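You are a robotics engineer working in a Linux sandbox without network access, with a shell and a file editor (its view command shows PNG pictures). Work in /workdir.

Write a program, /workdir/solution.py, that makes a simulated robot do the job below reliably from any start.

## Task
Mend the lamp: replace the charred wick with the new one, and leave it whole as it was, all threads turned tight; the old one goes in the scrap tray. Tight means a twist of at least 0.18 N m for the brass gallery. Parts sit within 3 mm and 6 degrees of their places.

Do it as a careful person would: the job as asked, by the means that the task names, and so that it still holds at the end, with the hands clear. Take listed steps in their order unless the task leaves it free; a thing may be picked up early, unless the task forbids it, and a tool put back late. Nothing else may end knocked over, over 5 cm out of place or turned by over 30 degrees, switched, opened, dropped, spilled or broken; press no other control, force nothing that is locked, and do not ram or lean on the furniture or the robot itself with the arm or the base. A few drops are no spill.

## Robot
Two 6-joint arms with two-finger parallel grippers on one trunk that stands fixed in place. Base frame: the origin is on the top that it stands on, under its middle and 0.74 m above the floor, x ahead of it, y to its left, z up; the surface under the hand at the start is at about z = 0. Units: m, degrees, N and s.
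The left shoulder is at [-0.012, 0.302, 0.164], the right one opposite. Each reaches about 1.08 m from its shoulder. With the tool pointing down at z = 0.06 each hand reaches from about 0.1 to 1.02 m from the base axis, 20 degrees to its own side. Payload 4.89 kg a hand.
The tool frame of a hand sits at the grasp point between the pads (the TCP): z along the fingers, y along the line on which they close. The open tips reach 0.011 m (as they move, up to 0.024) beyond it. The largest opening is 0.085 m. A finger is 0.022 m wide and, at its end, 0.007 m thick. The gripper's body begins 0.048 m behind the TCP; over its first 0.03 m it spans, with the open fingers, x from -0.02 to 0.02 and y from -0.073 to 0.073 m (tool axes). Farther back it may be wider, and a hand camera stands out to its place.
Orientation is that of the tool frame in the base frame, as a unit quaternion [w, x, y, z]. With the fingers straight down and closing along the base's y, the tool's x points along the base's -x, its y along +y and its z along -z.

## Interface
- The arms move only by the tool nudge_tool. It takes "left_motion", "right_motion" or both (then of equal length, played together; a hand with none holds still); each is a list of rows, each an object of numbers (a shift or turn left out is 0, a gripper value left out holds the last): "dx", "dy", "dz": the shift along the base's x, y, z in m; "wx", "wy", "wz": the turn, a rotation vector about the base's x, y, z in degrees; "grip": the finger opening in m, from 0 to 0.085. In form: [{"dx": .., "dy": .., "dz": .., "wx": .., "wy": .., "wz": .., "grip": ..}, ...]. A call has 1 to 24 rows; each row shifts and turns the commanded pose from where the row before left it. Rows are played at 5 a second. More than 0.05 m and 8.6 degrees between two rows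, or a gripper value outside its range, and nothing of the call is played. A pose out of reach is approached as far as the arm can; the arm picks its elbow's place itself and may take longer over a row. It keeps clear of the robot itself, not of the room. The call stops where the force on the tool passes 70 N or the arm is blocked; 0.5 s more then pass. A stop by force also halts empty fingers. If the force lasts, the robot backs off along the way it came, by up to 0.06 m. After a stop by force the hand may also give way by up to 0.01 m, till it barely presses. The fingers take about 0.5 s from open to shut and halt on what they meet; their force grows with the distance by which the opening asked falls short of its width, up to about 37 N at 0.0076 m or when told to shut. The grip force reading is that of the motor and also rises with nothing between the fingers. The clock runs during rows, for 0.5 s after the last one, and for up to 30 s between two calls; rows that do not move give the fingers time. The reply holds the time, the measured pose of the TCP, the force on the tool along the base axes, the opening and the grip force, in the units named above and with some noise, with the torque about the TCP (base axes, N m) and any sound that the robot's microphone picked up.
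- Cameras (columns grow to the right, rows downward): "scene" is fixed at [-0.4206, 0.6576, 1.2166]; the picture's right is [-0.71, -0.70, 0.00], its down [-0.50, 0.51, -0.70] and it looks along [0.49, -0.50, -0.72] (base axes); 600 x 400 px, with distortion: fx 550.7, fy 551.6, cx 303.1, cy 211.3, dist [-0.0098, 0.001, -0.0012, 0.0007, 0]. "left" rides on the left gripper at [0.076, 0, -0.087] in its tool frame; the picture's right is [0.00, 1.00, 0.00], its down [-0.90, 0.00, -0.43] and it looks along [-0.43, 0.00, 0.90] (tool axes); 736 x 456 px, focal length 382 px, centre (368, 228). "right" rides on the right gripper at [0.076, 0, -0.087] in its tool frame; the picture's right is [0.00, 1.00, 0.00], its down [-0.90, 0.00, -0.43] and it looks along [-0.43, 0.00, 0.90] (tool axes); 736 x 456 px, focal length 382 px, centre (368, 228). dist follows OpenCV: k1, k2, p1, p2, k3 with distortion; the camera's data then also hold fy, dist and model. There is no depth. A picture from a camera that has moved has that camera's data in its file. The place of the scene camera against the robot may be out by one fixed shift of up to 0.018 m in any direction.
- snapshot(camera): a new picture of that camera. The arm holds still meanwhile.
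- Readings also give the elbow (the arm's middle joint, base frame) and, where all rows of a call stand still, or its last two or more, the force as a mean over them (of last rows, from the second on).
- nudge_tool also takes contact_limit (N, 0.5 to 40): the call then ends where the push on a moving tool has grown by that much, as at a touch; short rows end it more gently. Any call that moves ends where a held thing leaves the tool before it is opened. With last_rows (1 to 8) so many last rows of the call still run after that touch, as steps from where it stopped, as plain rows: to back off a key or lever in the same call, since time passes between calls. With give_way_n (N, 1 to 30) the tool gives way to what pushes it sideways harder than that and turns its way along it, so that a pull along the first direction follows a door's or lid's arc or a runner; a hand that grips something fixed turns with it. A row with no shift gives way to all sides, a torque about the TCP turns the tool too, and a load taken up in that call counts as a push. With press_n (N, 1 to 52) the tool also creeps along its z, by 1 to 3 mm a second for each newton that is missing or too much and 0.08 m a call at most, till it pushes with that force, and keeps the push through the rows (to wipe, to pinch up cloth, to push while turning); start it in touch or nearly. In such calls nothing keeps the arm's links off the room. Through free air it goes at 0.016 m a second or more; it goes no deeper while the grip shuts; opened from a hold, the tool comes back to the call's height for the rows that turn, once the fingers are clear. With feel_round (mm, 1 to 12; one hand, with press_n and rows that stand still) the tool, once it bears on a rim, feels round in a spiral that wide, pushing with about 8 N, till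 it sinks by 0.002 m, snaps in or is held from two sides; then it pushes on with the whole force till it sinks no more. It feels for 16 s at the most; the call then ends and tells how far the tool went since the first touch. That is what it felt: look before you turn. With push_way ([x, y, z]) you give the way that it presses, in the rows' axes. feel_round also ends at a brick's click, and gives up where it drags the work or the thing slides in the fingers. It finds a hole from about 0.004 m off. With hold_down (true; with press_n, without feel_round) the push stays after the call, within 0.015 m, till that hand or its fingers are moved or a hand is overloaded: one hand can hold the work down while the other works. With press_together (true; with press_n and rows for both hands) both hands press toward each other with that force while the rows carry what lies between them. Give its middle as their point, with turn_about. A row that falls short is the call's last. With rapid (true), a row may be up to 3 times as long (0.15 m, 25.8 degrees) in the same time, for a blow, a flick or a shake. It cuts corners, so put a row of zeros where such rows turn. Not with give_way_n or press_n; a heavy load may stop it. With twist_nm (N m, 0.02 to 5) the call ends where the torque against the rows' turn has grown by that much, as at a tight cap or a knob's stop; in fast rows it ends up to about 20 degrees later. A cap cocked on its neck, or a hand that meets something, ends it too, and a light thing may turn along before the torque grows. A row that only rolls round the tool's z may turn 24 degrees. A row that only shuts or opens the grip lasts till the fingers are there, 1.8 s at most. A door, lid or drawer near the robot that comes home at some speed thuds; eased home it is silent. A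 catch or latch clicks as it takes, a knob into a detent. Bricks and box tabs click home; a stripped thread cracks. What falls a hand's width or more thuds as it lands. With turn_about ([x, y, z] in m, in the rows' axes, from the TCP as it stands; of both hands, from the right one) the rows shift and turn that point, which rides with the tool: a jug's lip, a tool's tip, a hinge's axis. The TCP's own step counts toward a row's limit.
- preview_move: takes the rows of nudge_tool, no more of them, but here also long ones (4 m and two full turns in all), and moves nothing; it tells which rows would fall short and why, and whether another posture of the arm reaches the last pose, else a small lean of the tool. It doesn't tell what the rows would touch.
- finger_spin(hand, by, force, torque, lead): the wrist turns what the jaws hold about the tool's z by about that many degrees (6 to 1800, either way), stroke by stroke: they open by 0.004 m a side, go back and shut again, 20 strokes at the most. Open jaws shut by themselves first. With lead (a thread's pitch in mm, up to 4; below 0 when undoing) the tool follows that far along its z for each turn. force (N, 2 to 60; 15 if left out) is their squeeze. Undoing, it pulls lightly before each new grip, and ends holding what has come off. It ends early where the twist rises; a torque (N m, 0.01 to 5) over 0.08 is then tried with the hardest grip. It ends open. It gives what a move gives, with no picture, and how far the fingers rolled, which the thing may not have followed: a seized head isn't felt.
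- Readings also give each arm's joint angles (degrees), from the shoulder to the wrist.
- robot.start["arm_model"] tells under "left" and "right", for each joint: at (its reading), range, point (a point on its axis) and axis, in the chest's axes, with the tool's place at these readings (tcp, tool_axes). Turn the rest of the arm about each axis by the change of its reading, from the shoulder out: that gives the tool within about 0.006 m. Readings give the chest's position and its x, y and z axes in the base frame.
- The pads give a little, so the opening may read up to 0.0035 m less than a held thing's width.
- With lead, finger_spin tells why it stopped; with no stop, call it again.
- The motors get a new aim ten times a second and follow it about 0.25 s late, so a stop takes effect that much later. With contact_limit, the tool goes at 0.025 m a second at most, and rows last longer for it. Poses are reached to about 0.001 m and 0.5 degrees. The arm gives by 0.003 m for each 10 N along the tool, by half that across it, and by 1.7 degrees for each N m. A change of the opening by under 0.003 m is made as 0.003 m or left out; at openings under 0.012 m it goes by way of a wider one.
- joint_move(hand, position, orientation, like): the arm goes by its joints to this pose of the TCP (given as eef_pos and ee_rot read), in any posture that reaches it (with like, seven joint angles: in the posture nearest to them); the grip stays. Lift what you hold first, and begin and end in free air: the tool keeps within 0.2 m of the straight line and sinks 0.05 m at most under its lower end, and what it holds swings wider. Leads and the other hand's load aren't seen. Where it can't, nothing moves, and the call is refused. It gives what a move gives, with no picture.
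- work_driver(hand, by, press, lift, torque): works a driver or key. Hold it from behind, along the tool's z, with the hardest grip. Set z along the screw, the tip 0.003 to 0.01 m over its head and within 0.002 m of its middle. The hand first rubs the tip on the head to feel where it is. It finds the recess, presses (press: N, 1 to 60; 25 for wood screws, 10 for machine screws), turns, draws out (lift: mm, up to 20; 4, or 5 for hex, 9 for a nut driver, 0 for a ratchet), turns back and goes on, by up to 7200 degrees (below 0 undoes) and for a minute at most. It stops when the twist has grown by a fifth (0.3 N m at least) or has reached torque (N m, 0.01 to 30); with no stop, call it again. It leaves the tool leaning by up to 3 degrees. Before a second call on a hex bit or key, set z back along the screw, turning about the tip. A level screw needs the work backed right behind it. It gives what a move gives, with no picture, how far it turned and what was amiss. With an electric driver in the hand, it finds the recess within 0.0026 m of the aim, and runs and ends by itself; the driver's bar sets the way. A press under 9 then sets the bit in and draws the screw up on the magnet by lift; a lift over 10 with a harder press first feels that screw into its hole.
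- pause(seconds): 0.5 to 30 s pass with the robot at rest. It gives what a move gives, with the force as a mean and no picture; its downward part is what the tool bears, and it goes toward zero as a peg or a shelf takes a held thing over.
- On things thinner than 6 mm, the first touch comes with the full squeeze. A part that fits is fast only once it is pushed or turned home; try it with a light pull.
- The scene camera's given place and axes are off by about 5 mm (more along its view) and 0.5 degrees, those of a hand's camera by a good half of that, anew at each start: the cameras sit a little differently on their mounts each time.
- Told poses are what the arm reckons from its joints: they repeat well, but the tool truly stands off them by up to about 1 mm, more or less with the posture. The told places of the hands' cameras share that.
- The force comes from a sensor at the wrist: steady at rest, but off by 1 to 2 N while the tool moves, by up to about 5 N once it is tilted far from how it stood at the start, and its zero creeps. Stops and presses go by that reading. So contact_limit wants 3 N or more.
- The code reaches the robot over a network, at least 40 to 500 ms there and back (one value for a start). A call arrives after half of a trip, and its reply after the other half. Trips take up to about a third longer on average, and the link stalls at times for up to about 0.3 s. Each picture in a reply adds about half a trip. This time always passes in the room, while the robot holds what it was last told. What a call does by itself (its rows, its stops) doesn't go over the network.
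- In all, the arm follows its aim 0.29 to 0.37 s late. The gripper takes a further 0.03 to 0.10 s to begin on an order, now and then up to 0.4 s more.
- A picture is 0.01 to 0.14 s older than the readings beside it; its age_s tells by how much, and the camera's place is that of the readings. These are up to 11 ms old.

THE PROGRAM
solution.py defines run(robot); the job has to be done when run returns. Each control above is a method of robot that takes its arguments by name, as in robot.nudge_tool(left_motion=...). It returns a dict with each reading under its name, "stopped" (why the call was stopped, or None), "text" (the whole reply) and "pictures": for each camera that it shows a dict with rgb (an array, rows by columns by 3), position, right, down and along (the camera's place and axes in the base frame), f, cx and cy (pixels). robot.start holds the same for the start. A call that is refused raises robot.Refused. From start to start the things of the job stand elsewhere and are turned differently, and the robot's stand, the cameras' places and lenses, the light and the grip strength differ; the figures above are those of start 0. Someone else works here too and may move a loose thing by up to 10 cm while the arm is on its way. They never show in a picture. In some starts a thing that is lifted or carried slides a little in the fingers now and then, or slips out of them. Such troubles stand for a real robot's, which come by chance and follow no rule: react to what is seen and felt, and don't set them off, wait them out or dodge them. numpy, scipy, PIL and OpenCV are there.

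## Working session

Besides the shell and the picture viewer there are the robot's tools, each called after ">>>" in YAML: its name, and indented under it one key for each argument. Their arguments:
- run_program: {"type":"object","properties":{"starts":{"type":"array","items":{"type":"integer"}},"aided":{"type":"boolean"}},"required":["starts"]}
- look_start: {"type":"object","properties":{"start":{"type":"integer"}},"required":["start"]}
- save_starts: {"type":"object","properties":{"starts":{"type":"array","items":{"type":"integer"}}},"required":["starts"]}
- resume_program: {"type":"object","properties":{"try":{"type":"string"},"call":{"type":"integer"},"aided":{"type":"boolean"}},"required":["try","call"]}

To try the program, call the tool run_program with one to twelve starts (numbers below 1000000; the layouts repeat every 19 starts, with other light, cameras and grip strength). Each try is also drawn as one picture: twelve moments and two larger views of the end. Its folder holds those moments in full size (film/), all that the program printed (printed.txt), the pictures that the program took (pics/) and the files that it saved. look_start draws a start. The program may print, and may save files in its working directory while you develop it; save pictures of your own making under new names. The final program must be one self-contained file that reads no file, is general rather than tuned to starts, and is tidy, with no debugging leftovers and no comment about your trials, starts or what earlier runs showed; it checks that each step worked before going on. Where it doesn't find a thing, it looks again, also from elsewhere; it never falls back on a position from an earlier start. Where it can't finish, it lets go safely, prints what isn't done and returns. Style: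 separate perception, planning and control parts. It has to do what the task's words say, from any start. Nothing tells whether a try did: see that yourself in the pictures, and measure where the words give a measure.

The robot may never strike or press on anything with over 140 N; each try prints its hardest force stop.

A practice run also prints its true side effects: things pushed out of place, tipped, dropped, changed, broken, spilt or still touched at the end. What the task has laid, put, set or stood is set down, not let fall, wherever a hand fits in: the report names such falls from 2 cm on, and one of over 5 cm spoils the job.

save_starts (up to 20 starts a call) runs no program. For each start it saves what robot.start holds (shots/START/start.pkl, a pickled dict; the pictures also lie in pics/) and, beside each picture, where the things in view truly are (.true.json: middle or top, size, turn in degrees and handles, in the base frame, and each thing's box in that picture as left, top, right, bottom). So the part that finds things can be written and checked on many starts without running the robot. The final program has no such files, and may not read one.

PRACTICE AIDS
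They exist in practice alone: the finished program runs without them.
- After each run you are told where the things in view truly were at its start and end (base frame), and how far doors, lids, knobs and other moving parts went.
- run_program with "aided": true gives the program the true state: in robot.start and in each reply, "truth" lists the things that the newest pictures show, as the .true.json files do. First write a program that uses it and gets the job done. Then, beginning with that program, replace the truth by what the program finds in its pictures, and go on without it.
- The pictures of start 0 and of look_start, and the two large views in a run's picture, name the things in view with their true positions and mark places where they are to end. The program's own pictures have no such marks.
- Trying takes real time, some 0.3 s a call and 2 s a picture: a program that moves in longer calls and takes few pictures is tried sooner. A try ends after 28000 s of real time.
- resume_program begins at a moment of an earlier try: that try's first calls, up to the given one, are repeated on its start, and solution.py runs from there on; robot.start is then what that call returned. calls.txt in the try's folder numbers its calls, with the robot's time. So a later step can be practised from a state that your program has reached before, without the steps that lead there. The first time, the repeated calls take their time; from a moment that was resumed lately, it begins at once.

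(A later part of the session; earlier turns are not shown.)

```bash
cd /workdir; awk '/#262 /{f=1} f' runs/037_start210/printed.txt | grep -v "preview\|^Setback" | cut -c1-200 | head -62; echo; sed -n '/>> unscrew/,/>> dropover\|>> DROP/p' runs/037_start210/printed.txt | head -40 | grep "press_n\|contact" | cut -c1-200 | head -9
```

```text
EVENT #263 t=511 SLIDE brass gallery [ 0.45  0.08 16.06] -> [ 0.31 -0.37 15.7 ] tilt 2 at [0.15 0.   0.19]
   #263 t=511 n=10 d=[-16.6   26.7  -67.3   -1.03] -> [150.5   0.1 194.7] F [0.4, -0.7, 0.5] Tz 0.01 op 0.0536 28.0  
  held [-0.02 -0.12 38.03] [-2.04 -0.04] q 0.81
  lamp True [149.9   0.3   0. ] [0.74, 0.23, 0.22]
   #265 t=513 n=2 d=[  0.3  -1.  -18.5  -0. ] -> [150.8  -1.1 176.1] F [-0.5, -0.8, 0.4] Tz 0.01 op 0.0536 27.7  
   #266 t=518 n=18 d=[  0.    0.  -52.1   0. ] {'contact_limit': 3.5}-> [150.4  -0.5 128.2] F [-0.2, -1.0, 1.9] Tz 0.01 op 0.0536 28.0 stopped in row 18 (right hand): the force on the tool changed by 
  INSERT gallery True 5.2
   #267 t=519 n=1 d=[0 0 0 0] 0.06760000000000001-> [150.4  -0.5 128.2] F [0.0, -1.3, 1.3] Tz 0.0 op 0.0681 0.0  
   #268 t=522 n=7 d=[ 0.  0. 60.  0.] -> [150.5  -1.4 188.4] F [0.1, -1.1, 0.4] Tz -0.01 op 0.0681 0.0  
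   #269 t=523 n=1 d=[0 0 0 0] 0.085-> [150.5  -1.4 188.2] F [-0.2, -1.2, 0.3] Tz -0.01 op 0.0851 0.2  
  chose [149.9   0.3 182. ] roll 60 lean 0
   #272 t=525 n=2 d=[-0.6   1.3  -6.2   0.03] -> [150.3  -0.  182.7] F [-0.4, -0.2, 1.5] Tz 0.0 op 0.0851 0.1  
  lamp True [149.93   0.29   0.  ] [0.61, 0.24, 0.19]
  top gallery (array([-0.12,  0.21,  5.75]), '0.4')
TROUBLE the gallery does not sit right
>> back_off
   #274 t=527 n=1 d=[0 0 0 0] 0.085-> [150.2  -0.1 182.6] F [-0.4, -0.5, 1.6] Tz 0.0 op 0.0851 0.1  
>> take gallery
   #275 t=528 n=1 d=[0 0 0 0] 0.085-> [150.2  -0.1 182.6] F [-0.1, -0.6, 1.2] Tz 0.01 op 0.0851 0.0  
  chose [149.93   0.29 182.  ] roll 60 lean 0
   #278 t=530 n=2 d=[-0.1  0.  -0.1 -0. ] -> [150.2  -0.1 182.6] F [0.1, -0.5, 1.5] Tz 0.0 op 0.0851 0.0  
  lamp True [149.93   0.32   0.  ] [0.6, 0.25, 0.18]
  top gallery (array([-0.12,  0.25,  5.72]), '0.4')
>> unscrew 
   #280 t=535 n=12 d=[   0.      0.      0.   -209.99] -> [150.4   0.1 182.6] F [0.0, -0.5, 0.5] Tz 0.0 op 0.0851 0.3  
   #281 t=536 n=1 d=[0 0 0 0] 0.074-> [150.4   0.1 182.6] F [0.0, -0.7, 0.9] Tz -0.01 op 0.0741 0.2  
   #282 t=538 n=2 d=[0.  0.1 0.  0. ] -> [150.4   0.1 182.6] F [-0.1, -0.7, 0.6] Tz 0.0 op 0.0741 0.2  
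   #283 t=541 n=12 d=[  0.    0.  -55.9   0. ] {'contact_limit': 5.0}-> [149.9   0.3 126. ] F [0.5, -1.0, 1.2] Tz 0.01 op 0.0741 0.1  
   #284 t=542 n=1 d=[0 0 0 0] 0.044-> [149.9   0.3 126.4] F [0.7, -0.9, 2.1] Tz 0.01 op 0.0541 28.8  
   #285 t=547 n=20 d=[  0.     0.     0.   300.22] {'press_n': 5.0}-> [150.1   0.4 122.9] F [-0.6, -1.8, 3.3] Tz -0.39 op 0.0531 26.7  
   #286 t=549 n=10 d=[ 0.   0.  47.8  0. ] {'contact_limit': 4.6}-> [150.   -0.3 123. ] F [-1.0, -3.6, 1.0] Tz 0.03 op 0.0531 25.4 stopped in row 2 (right hand): the force on the tool changed by as mu
   #287 t=550 n=1 d=[ 0.  0. -1.  0.] {'contact_limit': 12.0}-> [150.   -0.3 123. ] F [-0.9, -5.5, 4.2] Tz 0.01 op 0.0531 25.6  
TROUBLE the gallery does not come off
>> back_off
   #288 t=552 n=1 d=[0 0 0 0] 0.0671-> [150.   -0.3 122.9] F [-0.4, -0.6, 0.8] Tz 0.0 op 0.0676 0.0  
   #289 t=555 n=13 d=[-0.1  0.  60.   0. ] {'contact_limit': 8.0}-> [149.7   0.2 182.2] F [-0.1, -0.8, 0.7] Tz -0.01 op 0.0676 0.1  
>> take gallery
   #290 t=557 n=1 d=[0 0 0 0] 0.085-> [149.7   0.1 182. ] F [0.4, -0.5, 0.4] Tz 0.0 op 0.0851 0.1  
  chose [149.93   0.32 182.  ] roll 60 lean 0
   #293 t=562 n=17 d=[  0.     0.1    0.   -90.18] -> [149.7   0.1 181.9] F [-0.7, -0.8, 0.4] Tz -0.02 op 0.0851 0.1  
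  lamp True [150.86   0.38   0.  ] [0.63, 0.48, 0.27]
  top gallery (array([-0.06,  0.19,  5.55]), '0.4')
>> unscrew 
   #295 t=566 n=12 d=[   0.      0.      0.   -209.95] -> [149.9   0.3 181.9] F [0.0, -1.2, 0.8] Tz 0.0 op 0.0851 0.1  
   #296 t=568 n=1 d=[0 0 0 0] 0.074-> [149.9   0.3 181.8] F [0.0, -0.9, 1.1] Tz 0.0 op 0.0743 0.0  
   #297 t=569 n=2 d=[ 1.    0.1   0.   -0.12] -> [150.8   0.5 181.6] F [-0.2, -0.6, 0.5] Tz 0.0 op 0.0743 0.0  
   #298 t=572 n=12 d=[  0.    0.  -55.3   0. ] {'contact_limit': 5.0}-> [150.9   0.7 126.7] F [-0.2, -0.8, 0.9] Tz 0.0 op 0.0743 0.0  
   #299 t=574 n=1 d=[0 0 0 0] 0.044-> [150.9   0.8 127. ] F [-0.3, -0.2, 1.8] Tz -0.01 op 0.0536 27.1  
   #300 t=579 n=20 d=[  0.    0.    0.  300.2] {'press_n': 5.0}-> [150.5   0.5 117.9] F [0.1, -1.2, 0.7] Tz -0.22 op 0.0541 27.8  
   #301 t=580 n=1 d=[0 0 0 0] 0.06810000000000001-> [150.6   0.6 118.2] F [-0.3, -0.5, 0.6] Tz 0.0 op 0.0683 0.1  
   #302 t=584 n=17 d=[   0.      0.      0.   -300.16] -> [150.5   0.5 118.4] F [-0.5, -0.8, 0.7] Tz 0.01 op 0.0683 0.0  
   #303 t=586 n=2 d=[ 0.    0.    9.6  -0.04] -> [150.6   0.4 128.1] F [-0.3, -0.8, 0.3] Tz -0.01 op 0.0683 0.1  
   #304 t=587 n=1 d=[0 0 0 0] 0.044-> [149.5   0.6 128.1] F [-3.2, -1.1, 1.4] Tz -0.01 op 0.0531 24.8  
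   #305 t=592 n=20 d=[  0.     0.     0.   300.24] {'press_n': 5.0}-> [150.7   0.5 119.7] F [-0.2, -1.8, 1.6] Tz -0.13 op 0.0541 27.4  
   #306 t=594 n=11 d=[ 0.   0.  51.4  0. ] {'contact_limit': 4.6}-> [150.1  -0.4 119.8] F [-1.0, -3.4, 1.4] Tz 0.01 op 0.0541 27.3 stopped in row 3 (right hand): the force on the tool changed by as mu
   #307 t=595 n=1 d=[ 0.  0. -1.  0.] {'contact_limit': 12.0}-> [150.2  -0.2 119.9] F [-3.7, -4.8, 4.1] Tz 0.02 op 0.0541 27.5  
TROUBLE the gallery does not come off
>> back_off
   #308 t=597 n=1 d=[0 0 0 0] 0.06810000000000001-> [150.1  -0.4 119.8] F [-0.1, -0.3, 0.4] Tz 0.0 op 0.0683 0.1  
   #309 t=600 n=12 d=[ 0.   0.1 60.   0. ] {'contact_limit': 8.0}-> [150.5   0.3 178.4] F [0.0, -0.3, 0.5] Tz 0.0 op 0.0683 0.0  
>> take gallery
   #310 t=601 n=1 d=[0 0 0 0] 0.085-> [150.5   0.3 178.3] F [-0.3, -0.6, 0.1] Tz 0.0 op 0.0851 0.0  

   #105 t=218 n=12 d=[  0.    0.  -59.7   0. ] {'contact_limit': 5.0}-> [150.4   1.1 122.4] F [-0.2, -0.2, 0.8] Tz 0.01 op 0.0743 0.1  
   #107 t=224 n=17 d=[ 0.  0.  0. 40.] {'press_n': 13.2}-> [149.6   1.1 120.7] F [-2.7, -3.9, 14.2] Tz -0.06 op 0.0536 26.3  
   #108 t=228 n=18 d=[  0.     0.     0.   260.03] {'press_n': 5.0}-> [151.5   1.  122.1] F [1.4, -1.5, 6.0] Tz -0.04 op 0.0536 26.2  
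   #113 t=242 n=20 d=[  0.     0.     0.   299.86] {'press_n': 5.0}-> [151.1   1.  126. ] F [2.3, -0.9, 3.3] Tz -0.03 op 0.0541 29.3  
   #118 t=256 n=20 d=[  0.     0.     0.   299.85] {'press_n': 5.0}-> [150.5   0.4 126.8] F [2.7, -1.8, 5.8] Tz -0.04 op 0.0531 25.8  
   #123 t=270 n=20 d=[  0.     0.     0.   299.85] {'press_n': 5.0}-> [150.3   0.2 128.6] F [-1.5, -2.7, 5.9] Tz -0.04 op 0.0536 28.7  
   #124 t=273 n=9 d=[ 0.   0.  42.8  0. ] {'contact_limit': 4.6}-> [150.    0.4 169.8] F [-0.7, -1.1, -1.0] Tz 0.0 op 0.0536 28.1  
   #283 t=541 n=12 d=[  0.    0.  -55.9   0. ] {'contact_limit': 5.0}-> [149.9   0.3 126. ] F [0.5, -1.0, 1.2] Tz 0.01 op 0.0741 0.1  
   #285 t=547 n=20 d=[  0.     0.     0.   300.22] {'press_n': 5.0}-> [150.1   0.4 122.9] F [-0.6, -1.8, 3.3] Tz -0.39 op 0.0531 26.7  
```

```bash
cd /workdir; for r in 034_start211 034_start216 034_start215; do echo $r; sed -n '/>> DROP gallery/,/>> park gallery\|>> fit gallery/p' runs/$r/printed.txt | grep "press_n\|contact_limit': 4.6\|top gallery\|DROP\|found gallery T" | cut -c1-170 | head -8; done;  echo 021_73; grep -n "TROUBLE" runs/021_start73/printed.txt | head -5; for r in 019_start62 019_start69; do echo $r; sed -n '/^TROUBLE the gallery slipped/,$p' runs/$r/printed.txt | grep "press_n\|contact_limit': 4.6\|top gallery\|TROUBLE" | cut -c1-170 | head -8; done; echo 213;  sed -n '/>> DROP gallery/,$p' runs/037_start213/printed.txt | grep "press_n\|contact_limit': 4.6\|top gallery\|TROUBLE\|EVENT " | cut -c1-170 | head -28
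```

```text
034_start211
>> DROP gallery at [402.79  12.42 202.7 ]
TROUBLE DROPPED gallery
Setback: DROPPED gallery.
  found gallery True (array([414.91,   4.7 ,  -0.05]), array([0., 0., 1.]))
034_start216
>> DROP gallery at [150.11   0.07 147.58]
TROUBLE DROPPED gallery
Setback: DROPPED gallery.
  top gallery (array([-0.03, -0.19,  6.06]), '0.5')
  top gallery (array([-0.1 ,  0.23,  5.64]), '0.4')
   #139 t=312 n=20 d=[  0.     0.     0.   299.75] {'press_n': 5.0}-> [150.3  -0.7 116.9] F [-0.6, 1.0, 0.3] Tz -0.21 op 0.0541 23.2  
   #144 t=325 n=20 d=[  0.     0.     0.   300.39] {'press_n': 5.0}-> [150.6  -0.8 121.2] F [0.4, 0.8, -0.2] Tz -0.07 op 0.0536 21.8  
   #145 t=328 n=10 d=[ 0.   0.  49.9  0. ] {'contact_limit': 4.6}-> [150.5  -0.8 171.6] F [-0.2, 0.6, -0.9] Tz -0.01 op 0.0536 21.5  
034_start215
>> DROP gallery at [307.85  87.71 202.  ]
TROUBLE DROPPED gallery
Setback: DROPPED gallery.
  found gallery True (array([320.67,  85.54,  -0.12]), array([0., 0., 1.]))
021_73
233:TROUBLE the gallery does not come off
426:EVENTS 6 TROUBLES ['stuck new wick', '#195 the gallery does not come off']
019_start62
TROUBLE the gallery slipped out of the fingers
   #328 t=723 n=9 d=[ 0.  0. 43.  0.] {'contact_limit': 4.6}-> [147.9  -2.1 128.1] F [-0.5, -1.0, 0.4] Tz 0.02 op 0.0536 27.2 stopped in row 2 (right hand): the force on 
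TROUBLE the gallery does not come off
   #339 t=751 n=24 d=[   0.    0.    0. -300.] {'press_n': 8.0, 'twist_nm': 0.15}-> [146.8  -1.7 126.7] F [-3.1, 3.0, 7.5] Tz 0.05 op 0.0539 29.3  
   #344 t=765 n=24 d=[   0.    0.    0. -300.] {'press_n': 8.0, 'twist_nm': 0.15}-> [146.6  -2.2 121.7] F [-3.7, -2.2, 6.1] Tz 0.06 op 0.0536 26.6  
TROUBLE the right hand did not get where it was sent
TROUBLE the gallery could not be dealt with
EVENTS 2 TROUBLES ['#99 the right hand did not get where it was sent', '#207 the right hand did not get where it was sent', '#249 the right hand did not get where it was 
019_start69
TROUBLE the gallery slipped out of the fingers
   #351 t=666 n=9 d=[ 0.  0. 43.  0.] {'contact_limit': 4.6}-> [148.4  -2.6 128.7] F [-1.8, -2.1, -0.4] Tz -0.01 op 0.0536 31.1 stopped in row 2 (right hand): the force o
TROUBLE the gallery does not come off
   #362 t=692 n=24 d=[   0.    0.    0. -300.] {'press_n': 8.0, 'twist_nm': 0.15}-> [148.2  -3.8 126.8] F [-1.9, -1.5, 8.0] Tz 0.04 op 0.0536 29.7  
   #367 t=706 n=24 d=[   0.    0.    0. -300.] {'press_n': 8.0, 'twist_nm': 0.15}-> [148.2  -3.4 121. ] F [-1.3, -2.3, 8.3] Tz 0.04 op 0.0541 31.2  
TROUBLE the right hand did not get where it was sent
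TROUBLE the gallery could not be dealt with
EVENTS 1 TROUBLES ['#99 the right hand did not get where it was sent', '#230 the right hand did not get where it was sent', '#272 the right hand did not get where it was 
213
  top gallery (array([ 2.06, -0.56,  5.28]), '1.7')
  top gallery (array([2.5 , 2.1 , 4.89]), '2.1')
EVENT #142 t=274 MOVE brass gallery [0.152, -0.1, 0.116] -> [0.15, -0.1, 0.116] tilt 2 yaw 26.0->26.0 tcp [ 0.15 -0.1   0.13]
   #143 t=278 n=20 d=[  0.     0.     0.   299.42] {'press_n': 5.0}-> [150.6 -99.9 112. ] F [-0.6, -0.8, -0.1] Tz -0.24 op 0.0528 36.5  
   #148 t=291 n=20 d=[  0.     0.     0.   299.93] {'press_n': 5.0}-> [ 150.  -100.3  120.1] F [0.2, -0.1, -0.5] Tz -0.19 op 0.054 37.4  
   #149 t=292 n=11 d=[ 0.   0.  51.5  0. ] {'contact_limit': 4.6}-> [ 149.3 -101.1  120.2] F [-2.1, -2.2, 0.4] Tz 0.02 op 0.0536 37.7 stopped in row 3 (right hand): the f
TROUBLE the gallery does not come off
  top gallery (array([-0.04,  0.21,  5.67]), '0.3')
   #163 t=320 n=20 d=[  0.     0.     0.   299.73] {'press_n': 5.0}-> [152.9 -99.6 123.7] F [0.5, 1.8, 2.1] Tz -0.29 op 0.0536 38.0  
   #164 t=321 n=10 d=[ 0.   0.  47.3  0. ] {'contact_limit': 4.6}-> [ 152.4 -100.   123.9] F [-0.8, -0.2, 0.1] Tz 0.04 op 0.0536 38.1 stopped in row 3 (right hand): the f
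TROUBLE the gallery does not come off
  top gallery (array([0.17, 0.46, 5.59]), '0.2')
   #178 t=347 n=20 d=[  0.     0.     0.   300.24] {'press_n': 5.0}-> [154.  -99.9 126.7] F [-0.9, 0.0, 5.7] Tz -0.02 op 0.054 38.8  
   #183 t=360 n=20 d=[  0.    0.    0.  300.3] {'press_n': 5.0}-> [153.9 -99.6 128.8] F [-0.6, 1.3, 5.4] Tz -0.01 op 0.0536 37.3  
   #184 t=363 n=9 d=[ 0.  0. 43.  0.] {'contact_limit': 4.6}-> [ 153.6 -100.4  169.8] F [-0.1, 0.4, -1.6] Tz 0.01 op 0.0536 37.1  
  top gallery (array([-0.06,  0.22,  5.45]), '0.2')
TROUBLE the gallery does not sit right
  top gallery (array([-0.05,  0.22,  5.41]), '0.2')
   #210 t=400 n=20 d=[  0.     0.     0.   300.27] {'press_n': 5.0}-> [153.5 -99.9 120. ] F [-0.3, -1.2, 0.0] Tz -0.2 op 0.0532 36.0  
   #215 t=412 n=20 d=[  0.     0.     0.   300.26] {'press_n': 5.0}-> [153.2 -99.9 121.3] F [-1.5, 1.2, 0.3] Tz -0.25 op 0.0536 39.8  
   #216 t=414 n=10 d=[ 0.   0.  49.9  0. ] {'contact_limit': 4.6}-> [ 152.7 -100.4  121.5] F [-3.0, -2.0, 0.5] Tz 0.07 op 0.0536 39.3 stopped in row 3 (right hand): the f
TROUBLE the gallery does not come off
TROUBLE there were too many setbacks with the gallery
EVENTS 2 TROUBLES ['off 8 up 2 -> r 2 z 116 tilt 7', '#150 the gallery does not come off', '#165 the gallery does not come off', '#198 the gallery does not sit right', '#
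```

```bash
cd /workdir; cat > th.py <<'EOF'
def run(robot):
    def go(n,o={},**row):
        r=robot.nudge_tool(right_motion=[{}]*(3 if 'press_n' in o else 0)+[{k:v/n if k!='grip' else v for k,v in row.items()}]*n,**o)
        print(row,o,'z %.1f'%(r['right_eef_pos'][2]*1000),r['right_contact_force'],r['right_ft_torque'][2],r['right_joint angles'][-1],(r['stopped'] or '')[:30],r.get('heard',''))
        return r
    P={'press_n':5.0}
    if MODE==1:
        go(6,P,wz=100); go(6,P,wz=-100); go(6,P,wz=60);go(6,P,wz=60); go(6,P,wz=60); go(9,{'contact_limit':4.6},dz=0.04)
    if MODE==2:
        go(9,{'contact_limit':4.6},dz=0.04); go(3,wz=20); go(3,wz=20); go(9,{'contact_limit':4.6},dz=0.04)
    if MODE==3:
        go(2,wz=10); go(2,wz=10); go(2,wz=10); go(2,wz=10); go(3,wz=30); go(3,wz=30); go(9,{'contact_limit':4.6},dz=0.04)
    r=robot.snapshot(camera='right'); print([(t['name'],t['centre'],t['yaw']) for t in r['truth'] if 'centre' in t and ('gall' in t['name'] or 'font' in t['name'])])
EOF
(echo MODE=3; cat th.py) > solution.py; grep -n "^284\|^ *284" runs/037_start210/calls.txt | cut -c1-150;  sed -n 283,287p runs/037_start210/calls.txt | cut -c1-150
```

```text
284:284 542.4 s nudge_tool
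283 541.0 s nudge_tool
284 542.4 s nudge_tool
285 547.4 s nudge_tool
286 548.7 s nudge_tool
287 549.9 s nudge_tool
```

>>> resume_program:
  try: "037_start210"
  call: 284
  aided: true

```text
start 210: the program ran to its end; ended at 555 s after 8 calls; force stops 0; side effects: oil gallery is still touched; picture: runs/038_start210/film.png
truly, at the start (base frame, m): new wick middle [0.269, 0.145, 0.018], turned 140.0 degrees; glass chimney middle [0.15, 0.0, 0.178], turned -90.0 degrees; green shade middle [0.15, 0.0, 0.159], turned -90.0 degrees; scrap tray top [0.264, -0.187, 0.004], turned -120.0 degrees; leaflet middle [0.444, 0.34, 0.133], turned -96.0 degrees
truly, at the end (base frame, m): new wick middle [0.269, 0.145, 0.018], turned 140.0 degrees; perforated thimble middle [0.205, 0.255, 0.015], turned -150.0 degrees; glass chimney middle [0.445, -0.045, 0.068], turned -179.0 degrees; green shade middle [0.43, -0.36, 0.044], turned 136.0 degrees; brass gallery middle [0.152, 0.001, 0.154], turned 111.0 degrees; charred wick middle [0.151, -0.001, 0.103], turned -33.0 degrees; scrap tray top [0.264, -0.187, 0.004], turned -120.0 degrees; oil lamp font middle [0.152, -0.001, 0.065], turned -35.0 degrees; scrap tray middle [0.264, -0.187, 0.013], turned -120.0 degrees
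{'wz': 10} {} z 126.2 [-1.2, -1.5, 0.9] -0.31 140.9  
{'wz': 10} {} z 126.2 [-3.6, -0.6, 1.6] -0.18 130.5  
{'wz': 10} {} z 126.1 [-0.8, -0.8, 2.0] -0.28 120.6  
{'wz': 10} {} z 125.9 [-0.4, -1.1, 1.2] -0.22 110.4  
{'wz': 30} {} z 127.0 [0.0, -3.4, 1.0] 0.0 80.1  
{'wz': 30} {} z 126.8 [-0.6, -5.4, 0.4] -0.01 50.2  
{'dz': 0.04} {'contact_limit': 4.6} z 166.7 [-0.4, -0.7, -0.3] -0.01 50.3  
[('brass gallery', [0.152, 0.001, 0.154], 111.0), ('oil lamp font', [0.152, -0.001, 0.065], -35.0)]
```

```bash
cd /workdir && ls && wc -l src/*.py && cat mk.sh && cat th.py
```

```text
bias.py
dev_aim.py
dev_ba.py
dev_col.py
dev_core.py
dev_dims.py
dev_eval.py
dev_map.py
devlib.py
drop.py
e1.py
e2.py
ed.py
endstate.py
ex1.py
ex10.py
ex11.py
ex12.py
ex13.py
ex2.py
ex3.py
ex4.py
ex5.py
ex6.py
ex7.py
ex8.py
ex9.py
exlib.py
ins.py
ins2.py
mk.sh
overlamp.py
pics
runs
shapefit.py
shots
show.sh
solution.py
src
src_bak_019
src_bak_021
src_bak_024
src_bak_031
src_bak_033
start0
t1.py
t10.py
t11.py
t12.py
t13.py
t14.py
t15.py
t16.py
t17.py
t18.py
t19.py
t2.py
t20.py
t21.py
t22.py
t23.py
t24.py
t25.py
t26.py
t3.py
t4.py
t5.py
t6.py
t7.py
t8.py
t9.py
th.py
topple.py
topple2.py
topple3.py
viz
  120 src/a_head.py
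  172 src/b_things.py
  404 src/c_percep.py
  368 src/d_plan.py
  199 src/e_ctrl.py
  501 src/f_job.py
   83 src/z_debug.py
 1847 total
#!/bin/bash
cd /workdir
if [ "$1" = final ]; then cat src/[a-f]_*.py > solution.py; else cat src/[a-f]_*.py src/z_debug.py > solution.py; fi
python -c "import solution"
def run(robot):
    def go(n,o={},**row):
        r=robot.nudge_tool(right_motion=[{}]*(3 if 'press_n' in o else 0)+[{k:v/n if k!='grip' else v for k,v in row.items()}]*n,**o)
        print(row,o,'z %.1f'%(r['right_eef_pos'][2]*1000),r['right_contact_force'],r['right_ft_torque'][2],r['right_joint angles'][-1],(r['stopped'] or '')[:30],r.get('heard',''))
        return r
    P={'press_n':5.0}
    if MODE==1:
        go(6,P,wz=100); go(6,P,wz=-100); go(6,P,wz=60);go(6,P,wz=60); go(6,P,wz=60); go(9,{'contact_limit':4.6},dz=0.04)
    if MODE==2:
        go(9,{'contact_limit':4.6},dz=0.04); go(3,wz=20); go(3,wz=20); go(9,{'contact_limit':4.6},dz=0.04)
    if MODE==3:
        go(2,wz=10); go(2,wz=10); go(2,wz=10); go(2,wz=10); go(3,wz=30); go(3,wz=30); go(9,{'contact_limit':4.6},dz=0.04)
    r=robot.snapshot(camera='right'); print([(t['name'],t['centre'],t['yaw']) for t in r['truth'] if 'centre' in t and ('gall' in t['name'] or 'font' in t['name'])])
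```

```bash
cd /workdir && cat src/f_job.py
```

```text
# ---------------------------------------------------------------------------
# The job
# ---------------------------------------------------------------------------

class Scout:
    """Finds things with the hands' cameras and keeps the world up to date."""
    OUTLOOKS = (("right", (0.36, -0.30, 0.42), 90), ("left", (0.33, 0.10, 0.44), -75),
                ("left", (0.22, 0.10, 0.44), 30), ("left", (0.42, 0.50, 0.50), 90),
                ("right", (0.33, -0.20, 0.42), -90), ("right", (0.22, 0.02, 0.42), -90))
    QUARTERS = ((0.2, -0.05), (0.1, 0.15), (0.3, 0.2), (0.48, 0.0), (0.45, -0.3), (0.25, -0.3), (0.35, -0.55),
                (0.12, -0.2), (0.02, 0.16), (0.2, 0.36))

    def __init__(self, mover):
        self.mover, self.arm, self.world = mover, mover.arm, mover.world
        self.doubt = MOUNT_DOUBT
        self.twist = 0  # after a search in vain, the next one looks from other sides

    def survey(self):
        """Looks over the table from both hands and notes where everything is."""
        world, views = self.world, []
        for side, position, azimuth in self.OUTLOOKS:
            arm = self.arm if side == "right" else self.mover.other
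            arm.follow(arm.linkage.sweep(arm.aim, Tool(np.array(position), facing(azimuth)), 0.045))
            views.append(arm.look())
        self.mover.rest_other()
        world.table = TableMap(views)
        x = world.table.points[..., 0]
        leaflet, clear = world.table.find_rectangle(LEAFLET_SIZE, range(-135, -44, 2), (x > 0.2) & (x < 0.55), True)
        world.leaflet = leaflet if clear > 1.0 else None
        if not any(self.find_lamp(view) for view in views):
            self.search("lamp", self.find_lamp)
        if not self.find_tray(*views):
            self.search("scrap tray", self.find_tray)
        if not self.find_loose(NEW_WICK, views):
            self.search(NEW_WICK.name, lambda view: self.find_loose(NEW_WICK, [view]))

    def circle_lamp(self, count):
        """Views of the lamp from all round it."""
        arm, world, views = self.arm, self.world, []
        self.look_at_lamp(0.36)
        for k, roll in enumerate(np.linspace(*world.free_rolls(0.29, Arm.WIDE)[::-1], count)):
            arm.follow(arm.linkage.sweep(arm.aim, world.over_lamp(0.36 if k % 2 else 0.29, roll), 0.04))
            views.append(arm.look())
        return views

    def calibrate(self):
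        """Finds the hand camera's true mount from its views of the lamp."""
        for _ in range(3):
            mount, lamp, share = calibrate(self.circle_lamp(7), self.world.lamp_shape, self.world.lamp)
            if share > 0.48:
                self.arm.mount, self.world.lamp, self.doubt = mount, lamp, 0.0
                return
        raise Trouble("the hand's camera could not be checked against the lamp")

    def search(self, name, find, *likely):
        """Looks from all round the likely places, and then over the whole table, till find takes a view."""
        places = [(place, 0.2, self.twist + azimuth) for place in likely for azimuth in (0, 120, 240)]
        places += [(place, 0.32, self.twist + azimuth) for azimuth in (-90, 90) for place in self.QUARTERS]
        for place, height, azimuth in places:
            options = [(abs(swing) / 45 + 15 * rise + 25 * back,
                        Tool(level(place, height + rise) + back * heading(azimuth + swing), facing(azimuth + swing)))
                       for swing in (0, -45, 45) for rise in (0.0, 0.06, 0.12) for back in (0.0, 0.08, 0.16)]
            try:
                self.mover.go_to_best(options)
            except Blocked:
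                continue
            if find(self.arm.look()):
                return
        self.twist += 70
        raise Trouble(f"the {name} is not to be found")

    def find_lamp(self, view):
        """Notes the lamp's place if the view shows it."""
        world = self.world
        areas = [(place, 0.06) for place in sightings(view, SHADE) if SHADE in world.fitted]
        if world.lamp is not None:
            areas = [(world.lamp.foot, 0.025)] + areas + [(world.lamp.foot, 0.15)]
        for place, radius in areas:
            pose, share = upright(view, world.lamp_shape, place, radius, self.doubt)
            if share > 0.42:
                world.lamp = standing(level(pose.foot))
                return True
        return False

    def find_tray(self, *views):
        """Notes the tray's place if the views show it."""
        world, rims = self.world, TableMap(views, TRAY_HEIGHT)
        taken = [world.lamp.foot, np.zeros(3), self.arm.linkage.shoulder, self.mover.other.linkage.shoulder]
        taken += [world.loose[SHADE].foot] if SHADE in world.loose else []
        allowed = np.all([np.linalg.norm(rims.points - level(place), axis=2) > 0.1 for place in taken], axis=0)
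        tray, clear = rims.find_rectangle(TRAY_SIZE, range(0, 180, 4), allowed)
        if clear > 1.3:
            world.tray = tray
        return clear > 1.3

    def find_loose(self, part, views, near=None):
        """Notes the part's pose if the views show it standing or lying on the table."""
        world = self.world
        fits = [(merit, pose) for view in views
                for merit, pose in loose_fits(view.behind(world.bodies(part)), part, near, world.tray)
                if world.gaps(np.r_[pose.at(part.shape.height / 2), 0][None], (part,))[0] > 0.005]
        if fits:
            world.loose[part] = max(fits, key=lambda fit: fit[0])[1]
        return bool(fits)

    def find_lodged(self, part):
        """Notes the part's pose if it has lodged on the font."""
        pose = lodged(self.circle_lamp(3), part, self.world.lamp)
        if pose is not None:
            self.world.loose[part] = pose
        return pose is not None

    def locate(self, part):
        """Looks for a part that is not where it was: back in the lamp, below the hand, or anywhere."""
        world, near = self.world, self.arm.tool.position
        by_lamp = np.linalg.norm((near - world.lamp.foot)[:2]) < 0.05

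        def find(view):
            if by_lamp and in_lamp(view, part, world.lamp):
                world.fitted.append(part)
                return True
            return self.find_loose(part, [view], near)

        world.forget(part)
        if world.clearance([self.arm.tool], Arm.WIDE) > 0.005:
            self.arm.open_to(Arm.WIDE)
        try:
            if not find(self.arm.look()):
                self.search(part.name, find, near, world.tray.middle)
        except Trouble:
            if not self.find_lodged(part):
                raise

    def is_in_place(self, part):
        """Whether a new picture agrees with where the loose part is thought to be; notes its exact pose."""
        world, known, view = self.world, self.world.loose[part], self.arm.look()
        fit = recognise(view if tilt_of(known.axis) < 30 else view.into_tray(world.tray), part, [known], 0.012)
        if fit is None:
            return world.is_behind_lamp(part, view.eye)
        world.loose[part] = fit[0]
        return np.linalg.norm(fit[0].foot - known.foot) < 0.008

    def look_at_lamp(self, height):
        """Goes over the lamp and notes its exact place, following it if it has been moved."""
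        world = self.world
        for _ in range(4):
            before = world.lamp
            self.mover.go_over(before.foot, height, (FONT,))
            view = self.arm.look()
            if not self.find_lamp(view):
                self.search("lamp", self.find_lamp, before.foot)
            elif np.linalg.norm(world.lamp.foot - before.foot) < 0.008:
                return view
        raise Trouble("the lamp's place is not certain")

    def look_past_shade(self, height):
        """Goes over the lamp with the shade, which hides it from there, after a look from beside."""
        arm, world, before = self.arm, self.world, self.world.lamp
        places = [(level(before.foot, height) + 0.2 * heading(azimuth + side) + 0.06 * heading(azimuth), azimuth)
                  for azimuth in range(0, 360, 30) for side in (-90, 90)]
        self.mover.go_to_best([(np.linalg.norm(place - arm.aim.position), Tool(place, facing(azimuth)))
                               for place, azimuth in places])
        if not self.find_lamp(arm.look()):
            self.search("lamp", self.find_lamp, before.foot)
        if np.linalg.norm(world.lamp.foot - before.foot) < 0.003:
            world.lamp = before
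        self.mover.go_over(world.lamp.foot, height, (FONT,))
        arm.look()

    def look_at_top(self):
        """The pose of the lamp's topmost part, or None if it is gone."""
        world, part = self.world, self.world.fitted[-1]
        self.arm.open_to(Arm.WIDE)
        view = self.look_at_lamp(max(part.seat + part.hold + 0.06, world.lamp_shape.height + 0.04))
        return in_lamp(view, part, world.lamp)

    def look_at_tray(self):
        """Goes over the tray and notes its exact place, following it if it has been moved."""
        world = self.world
        for _ in range(4):
            before = world.tray
            self.mover.go_over(before.middle, 0.27)
            if not self.find_tray(self.arm.look()):
                self.search("scrap tray", self.find_tray, before.middle)
            elif np.linalg.norm(world.tray.middle - before.middle) < 0.02:
                return
        raise Trouble("the scrap tray's place is not certain")


class Mender:
    """Does the job with the right hand; the left one only helps to look."""
    ATTEMPTS = 8
    ASKEW = 6.0              # a part that leans more in the fingers is taken anew before it is fitted
    TIGHT, FIRM = 0.22, 0.28  # twists on the gallery in N m: enough, and aimed for

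    def __init__(self, robot):
        self.arm = Arm(robot, "right")
        self.world = World(self.arm.linkage)
        self.mover = Mover(self.arm, Arm(robot, "left"), self.world)
        self.scout = Scout(self.mover)
        self.failed_grasps = []
        self.steps = [(f"take off the {part.name}", part, self.park) for part in (SHADE, CHIMNEY, THIMBLE, GALLERY)]
        self.steps += [("put the charred wick in the scrap tray", OLD_WICK, self.scrap)]
        self.steps += [(f"fit the {part.name}", part, self.fit)
                       for part in (NEW_WICK, GALLERY, THIMBLE, CHIMNEY, SHADE)]

    def mend(self):
        self.scout.survey()
        self.scout.calibrate()
        while self.steps:
            self.carry(*self.steps[0][1:])
            del self.steps[0]
        self.review()
        self.mover.withdraw()

    def review(self):
        """Makes sure that the charred wick is still in the tray."""
        self.scout.look_at_tray()
        if not self.scout.is_in_place(OLD_WICK):
            self.scout.locate(OLD_WICK)
        if not self.world.tray.contains(self.world.loose[OLD_WICK].at(SLEEVE.height / 2)):
            self.carry(OLD_WICK, self.scrap)

    def give_up(self, reason):
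        """Sets down what is held, takes the hand away and tells what is left."""
        print(f"Stopped: {reason}.")
        for step in (self.back_off, self.set_aside, self.mover.withdraw):
            try:
                step()
            except Trouble as trouble:
                print(f"While clearing up: {trouble}.")
        print("Not done: " + ("; ".join(step[0] for step in self.steps) or "the last look over the work") + ".")

    def carry(self, part, put, may_clear=True):
        """Takes the part from wherever it is and puts it where it belongs, trying again after trouble."""
        blocked = False
        for attempt in range(self.ATTEMPTS):
            try:
                if attempt:
                    self.back_off()
                if blocked and may_clear and part in self.world.loose:
                    self.make_room(part)
                if self.arm.load is None:
                    self.take(part)
                put(part)
                return
            except Trouble as trouble:
                print(f"Setback: {trouble}.")
                blocked = isinstance(trouble, Blocked)
        raise Trouble(f"there were too many setbacks with the {part.name}")

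    def make_room(self, part):
        """Frees a loose part that the hand cannot get at: pushes it into the open, or moves its neighbour away."""
        try:
            self.push_aside(part)
        except Blocked:
            for neighbour in self.world.neighbours(part)[:1]:
                self.carry(neighbour, self.park, may_clear=False)
        finally:
            self.world.forget(part)

    def push_aside(self, part):
        arm = self.arm
        start = self.mover.choose(self.world.pushes(part), pushing, 0.0, (part,))
        arm.open_to(0.0)
        self.mover.travel(start.backed(0.15))
        arm.move(start.backed(0.05))
        if not arm.slide(0.05 * start.rotation[:, 2], 0.005, 4.0):
            arm.slide(0.06 * start.rotation[:, 1], 0.004, 4.0)
        arm.draw_back()

    def back_off(self):
        """Draws the hand back from where a step failed; only a load that is free comes along."""
        arm = self.arm
        if arm.load is None or arm.load.part in self.world.fitted:
            arm.let_go()
        if self.world.clearance([arm.tool], arm.opening, arm.load) < 0.04 or arm.tool.position[2] < 0.15:
            arm.draw_back()

    def set_aside(self):
        if self.arm.load:
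            self.park(self.arm.load.part)

    # Taking

    def take(self, part):
        if part not in self.world.fitted and part not in self.world.loose:
            self.scout.locate(part)
        if part in self.world.fitted:
            self.take_from_lamp(part)
        else:
            self.take_loose(part)

    def close_in(self, part, pose, grasp):
        """Lowers the open fingers round the part and grips it."""
        arm = self.arm
        arm.open_to(part.width + 0.02)
        way = max(0.05, (grasp.position - arm.aim.position) @ grasp.rotation[:, 2])
        arm.move(grasp.backed(way))
        met = arm.slide(way * grasp.rotation[:, 2], 0.005, 5.0)
        if met and np.linalg.norm(arm.tool.position - grasp.position) > 0.003:
            raise Trouble(f"the fingers met something beside the {part.name}")
        arm.grip(part, pose)

    def take_from_lamp(self, part):
        arm, world = self.arm, self.world
        pose = self.scout.look_at_top()
        if pose is None:
            world.forget(part)
            self.scout.find_lodged(part)
            raise Trouble(f"the {part.name} does not show in its seat")
        if world.is_seated(part, pose):
            pose = standing(level(world.lamp.foot, part.seat))
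        if part is GALLERY and pose.foot[2] < GALLERY.seat + THREAD_RISE + 0.003:
            self.unscrew(pose.foot[2] - GALLERY.seat)
        else:
            self.close_in(part, pose, grasp_of(part, pose, bearing(arm.aim.rotation[:, 0])))
        self.lift_out(part)

    def lift_out(self, part):
        """Draws the load up till it is clear of the lamp; leaves it there if it sticks."""
        arm, world, start = self.arm, self.world, self.arm.tool
        world.forget(part)
        if arm.slide((world.lamp_shape.height + 0.004 - arm.carried.foot[2]) * UP, 0.005, part.weight + 3.5):
            world.fitted.append(part)
            arm.slide(min(start.position[2] - arm.tool.position[2], -0.001) * UP, 0.002, 12.0)
            raise Trouble(f"the {part.name} does not come off")
        arm.slide(0.016 * UP, 0.008)

    def take_loose(self, part):
        arm, world = self.arm, self.world
        for _ in range(4):
            pose = world.loose[part]
            floor = floor_under(pose.at(part.shape.height / 2), world.tray)[2]
            options = [(cost + 2 * sum(likeness(tool, other) for other in self.failed_grasps), tool)
                       for cost, tool in grasps(part, pose, floor)]
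            grasp = self.mover.choose(options, entering, part.width + 0.02, (part,))
            arm.open_to(part.width + 0.02)
            self.mover.travel(grasp.backed(0.15))
            if self.scout.is_in_place(part):
                arm.move(grasp.following(pose, world.loose[part]).backed(0.06))
                if self.scout.is_in_place(part):
                    break
                arm.move(grasp.backed(0.15))
            self.scout.locate(part)
        else:
            raise Trouble(f"the {part.name}'s place is not certain")
        grasp = grasp.following(pose, world.loose[part])
        self.failed_grasps.append(grasp)
        self.close_in(part, world.loose.pop(part), grasp)
        self.failed_grasps.clear()
        way = UP if pose.foot[2] > 0.05 else -grasp.rotation[:, 2]
        if arm.slide(0.03 * way, 0.005, part.weight + 6.0):
            arm.let_go()
            raise Trouble(f"the {part.name} is caught on something")
        arm.move(grasp.shifted(0.12 * way))

    # Putting

    def set_down(self, part, options):
        """Lowers the load at the best of the (cost, tool) options till it rests there, and lets go."""
        arm, world = self.arm, self.world
        setting = self.mover.choose(options, lowering, part.width + 0.014)
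        pose = setting.to_base(arm.load.pose)
        place = level(pose.at(part.shape.height / 2))
        self.mover.travel(lowering(setting)[0])
        view = arm.look()
        if not world.tray.contains(place) and not world.table.still_bare(view, place, part.shape.radius + 0.02):
            raise Trouble(f"the place meant for the {part.name} is taken")
        arm.move(arm.load.setting(pose, setting.rotation).shifted(0.02 * UP))
        if not arm.slide(-0.028 * UP, 0.002, 3.0) or abs(arm.carried.foot[2] - pose.foot[2]) > 0.008:
            raise Trouble(f"the {part.name} did not come to rest")
        world.loose[part] = pose if tilt_of(pose.axis) > 30 else standing(floor_under(pose.foot, world.tray))
        arm.let_go()
        arm.draw_back()
        if not self.scout.is_in_place(part):
            self.scout.locate(part)

    def park(self, part):
        """Puts the load on a free spot of the table."""
        self.set_down(part, [(0.2 * k + cost, tool) for k, spot in enumerate(self.world.free_spots(part))
                             for cost, tool in self.world.settings(self.arm.load, spot, 15)])

    def scrap(self, part):
        """Puts the load into the tray, near its middle."""
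        world = self.world
        self.scout.look_at_tray()
        spots = [world.tray.point(*offset) for offset in product((0, -0.03, 0.03), (0, -0.016, 0.016))]
        self.set_down(part, [(cost + 30 * np.linalg.norm(spot - world.tray.middle), tool) for spot in spots
                             for cost, tool in world.settings(self.arm.load, level(spot, TRAY_FLOOR), 45)])
        if not world.tray.contains(world.loose[part].at(part.shape.height / 2)):
            raise Trouble(f"the {part.name} is not in the tray")

    def straighten(self, part):
        """Sets the load down and takes it anew till it sits straight in the fingers."""
        for _ in range(6):
            if self.arm.load.lean > self.ASKEW:
                self.park(part)
                self.take(part)

    def fit(self, part):
        """Puts the load into its seat in the lamp, and looks whether it sits right."""
        arm, world = self.arm, self.world
        self.straighten(part)
        if not any(self.insert(part, 0.00045 * np.sqrt(k) * heading(137.5 * k)) for k in range(12)):
            self.park(part)
            self.scout.look_at_lamp(world.lamp_shape.height + 0.06)
            raise Trouble(f"the {part.name} does not go into its seat")
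        world.fitted.append(part)
        if part is GALLERY:
            self.screw_tight()
        arm.let_go()
        arm.slide(0.06 * UP, 0.01)
        pose = self.scout.look_at_top()
        if pose is None or not world.is_seated(part, pose):
            raise Trouble(f"the {part.name} does not sit right")

    def insert(self, part, offset):
        """Lowers the load onto the lamp, off its axis by offset; draws it up again unless it goes right in."""
        arm, world, top = self.arm, self.world, self.world.lamp_shape.height
        look = self.scout.look_past_shade if part is SHADE else self.scout.look_at_lamp
        look(top + 0.027 + arm.load.pose.foot[2])
        if arm.load.lean > self.ASKEW:
            raise Trouble(f"the {part.name} sits askew in the fingers")
        seat = part.seat + (THREAD_RISE if part is GALLERY else 0.0)
        arm.move(arm.load.setting(standing(level(world.lamp.foot + offset, top + 0.008)), arm.aim.rotation))
        met = arm.slide((seat - 0.005 - arm.carried.foot[2]) * UP, 0.003, 3.5)
        if met and arm.carried.foot[2] >= seat + 0.003:
            arm.look()  # the load may have slid down in the fingers
        if met and arm.carried.foot[2] < seat + 0.003:
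            return True
        self.lift_out(part)
        return False

    # The gallery's thread

    def grip_gallery(self, undone, roll):
        """Takes a new grip on the gallery, which is turned out of its thread by undone."""
        arm = self.arm
        pose = standing(level(self.world.lamp.foot, GALLERY.seat + THREAD_RISE * np.clip(undone / THREAD_TURN, 0, 1)))
        grasp, holding = self.world.over_lamp(pose.foot[2] + GALLERY.hold, roll), arm.load is not None
        if holding:
            arm.let_go()
        arm.twist(roll - arm.linkage.roll(arm.aim), 18.0)
        if holding:
            arm.move(grasp)
            arm.grip(GALLERY, pose)
        else:
            self.close_in(GALLERY, pose, grasp)

    def firm_push(self):
        """A push that keeps the lamp from turning along, and that the grip can bear."""
        return float(np.clip(0.5 * self.arm.reading("grip_force"), 8.0, 20.0))

    def unscrew(self, rise):
        """Turns the gallery, which stands this high over its seat, out of its thread and keeps hold of it."""
        arm = self.arm
        low, high = self.world.free_rolls(GALLERY.seat + GALLERY.hold, GALLERY.width + 0.02)
        undone = max(rise - 0.001, 0.0) / THREAD_RISE * THREAD_TURN
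        self.grip_gallery(undone, low)
        if rise < THREAD_RISE / 2:
            undone += arm.twist(40, 3.0, press_n=self.firm_push())[0]
            if abs(arm.torque) > self.TIGHT:
                raise Trouble("the gallery does not come loose")
        for _ in range(16):
            undone += arm.twist(high - arm.roll, 18.0, press_n=5.0)[0]
            if undone > THREAD_TURN + 60:
                return
            self.grip_gallery(undone, low)
        raise Trouble("the gallery does not turn")

    def screw_tight(self):
        """Spins the gallery down its thread, then turns it on in small steps till it is tight."""
        arm = self.arm
        low, high = self.world.free_rolls(GALLERY.seat + GALLERY.hold, GALLERY.width + 0.02)
        undone, met, twists = THREAD_TURN, False, [0.0]
        while undone > 80 and not met:
            self.grip_gallery(undone, high)
            far, met = arm.twist(-min(high - low, undone - 70), 14.5, press_n=8.0, twist_nm=0.15)
            undone -= max(far, 5.0)
        self.grip_gallery(undone, high)
        while twists[-1] < self.FIRM and min(twists[-4:]) < self.TIGHT:
            if undone < -400:
                raise Trouble("the gallery does not come tight")
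            if arm.roll < low + 4:
                self.grip_gallery(undone, high)
            arm.twist(-4, 4.0, press_n=self.firm_push())
            undone -= 4
            twists.append(arm.torque)


def run(robot):
    mender = Mender(robot)
    try:
        mender.mend()
    except Trouble as trouble:
        mender.give_up(trouble)
    else:
        print("The lamp is mended, and the charred wick is in the scrap tray.")
```

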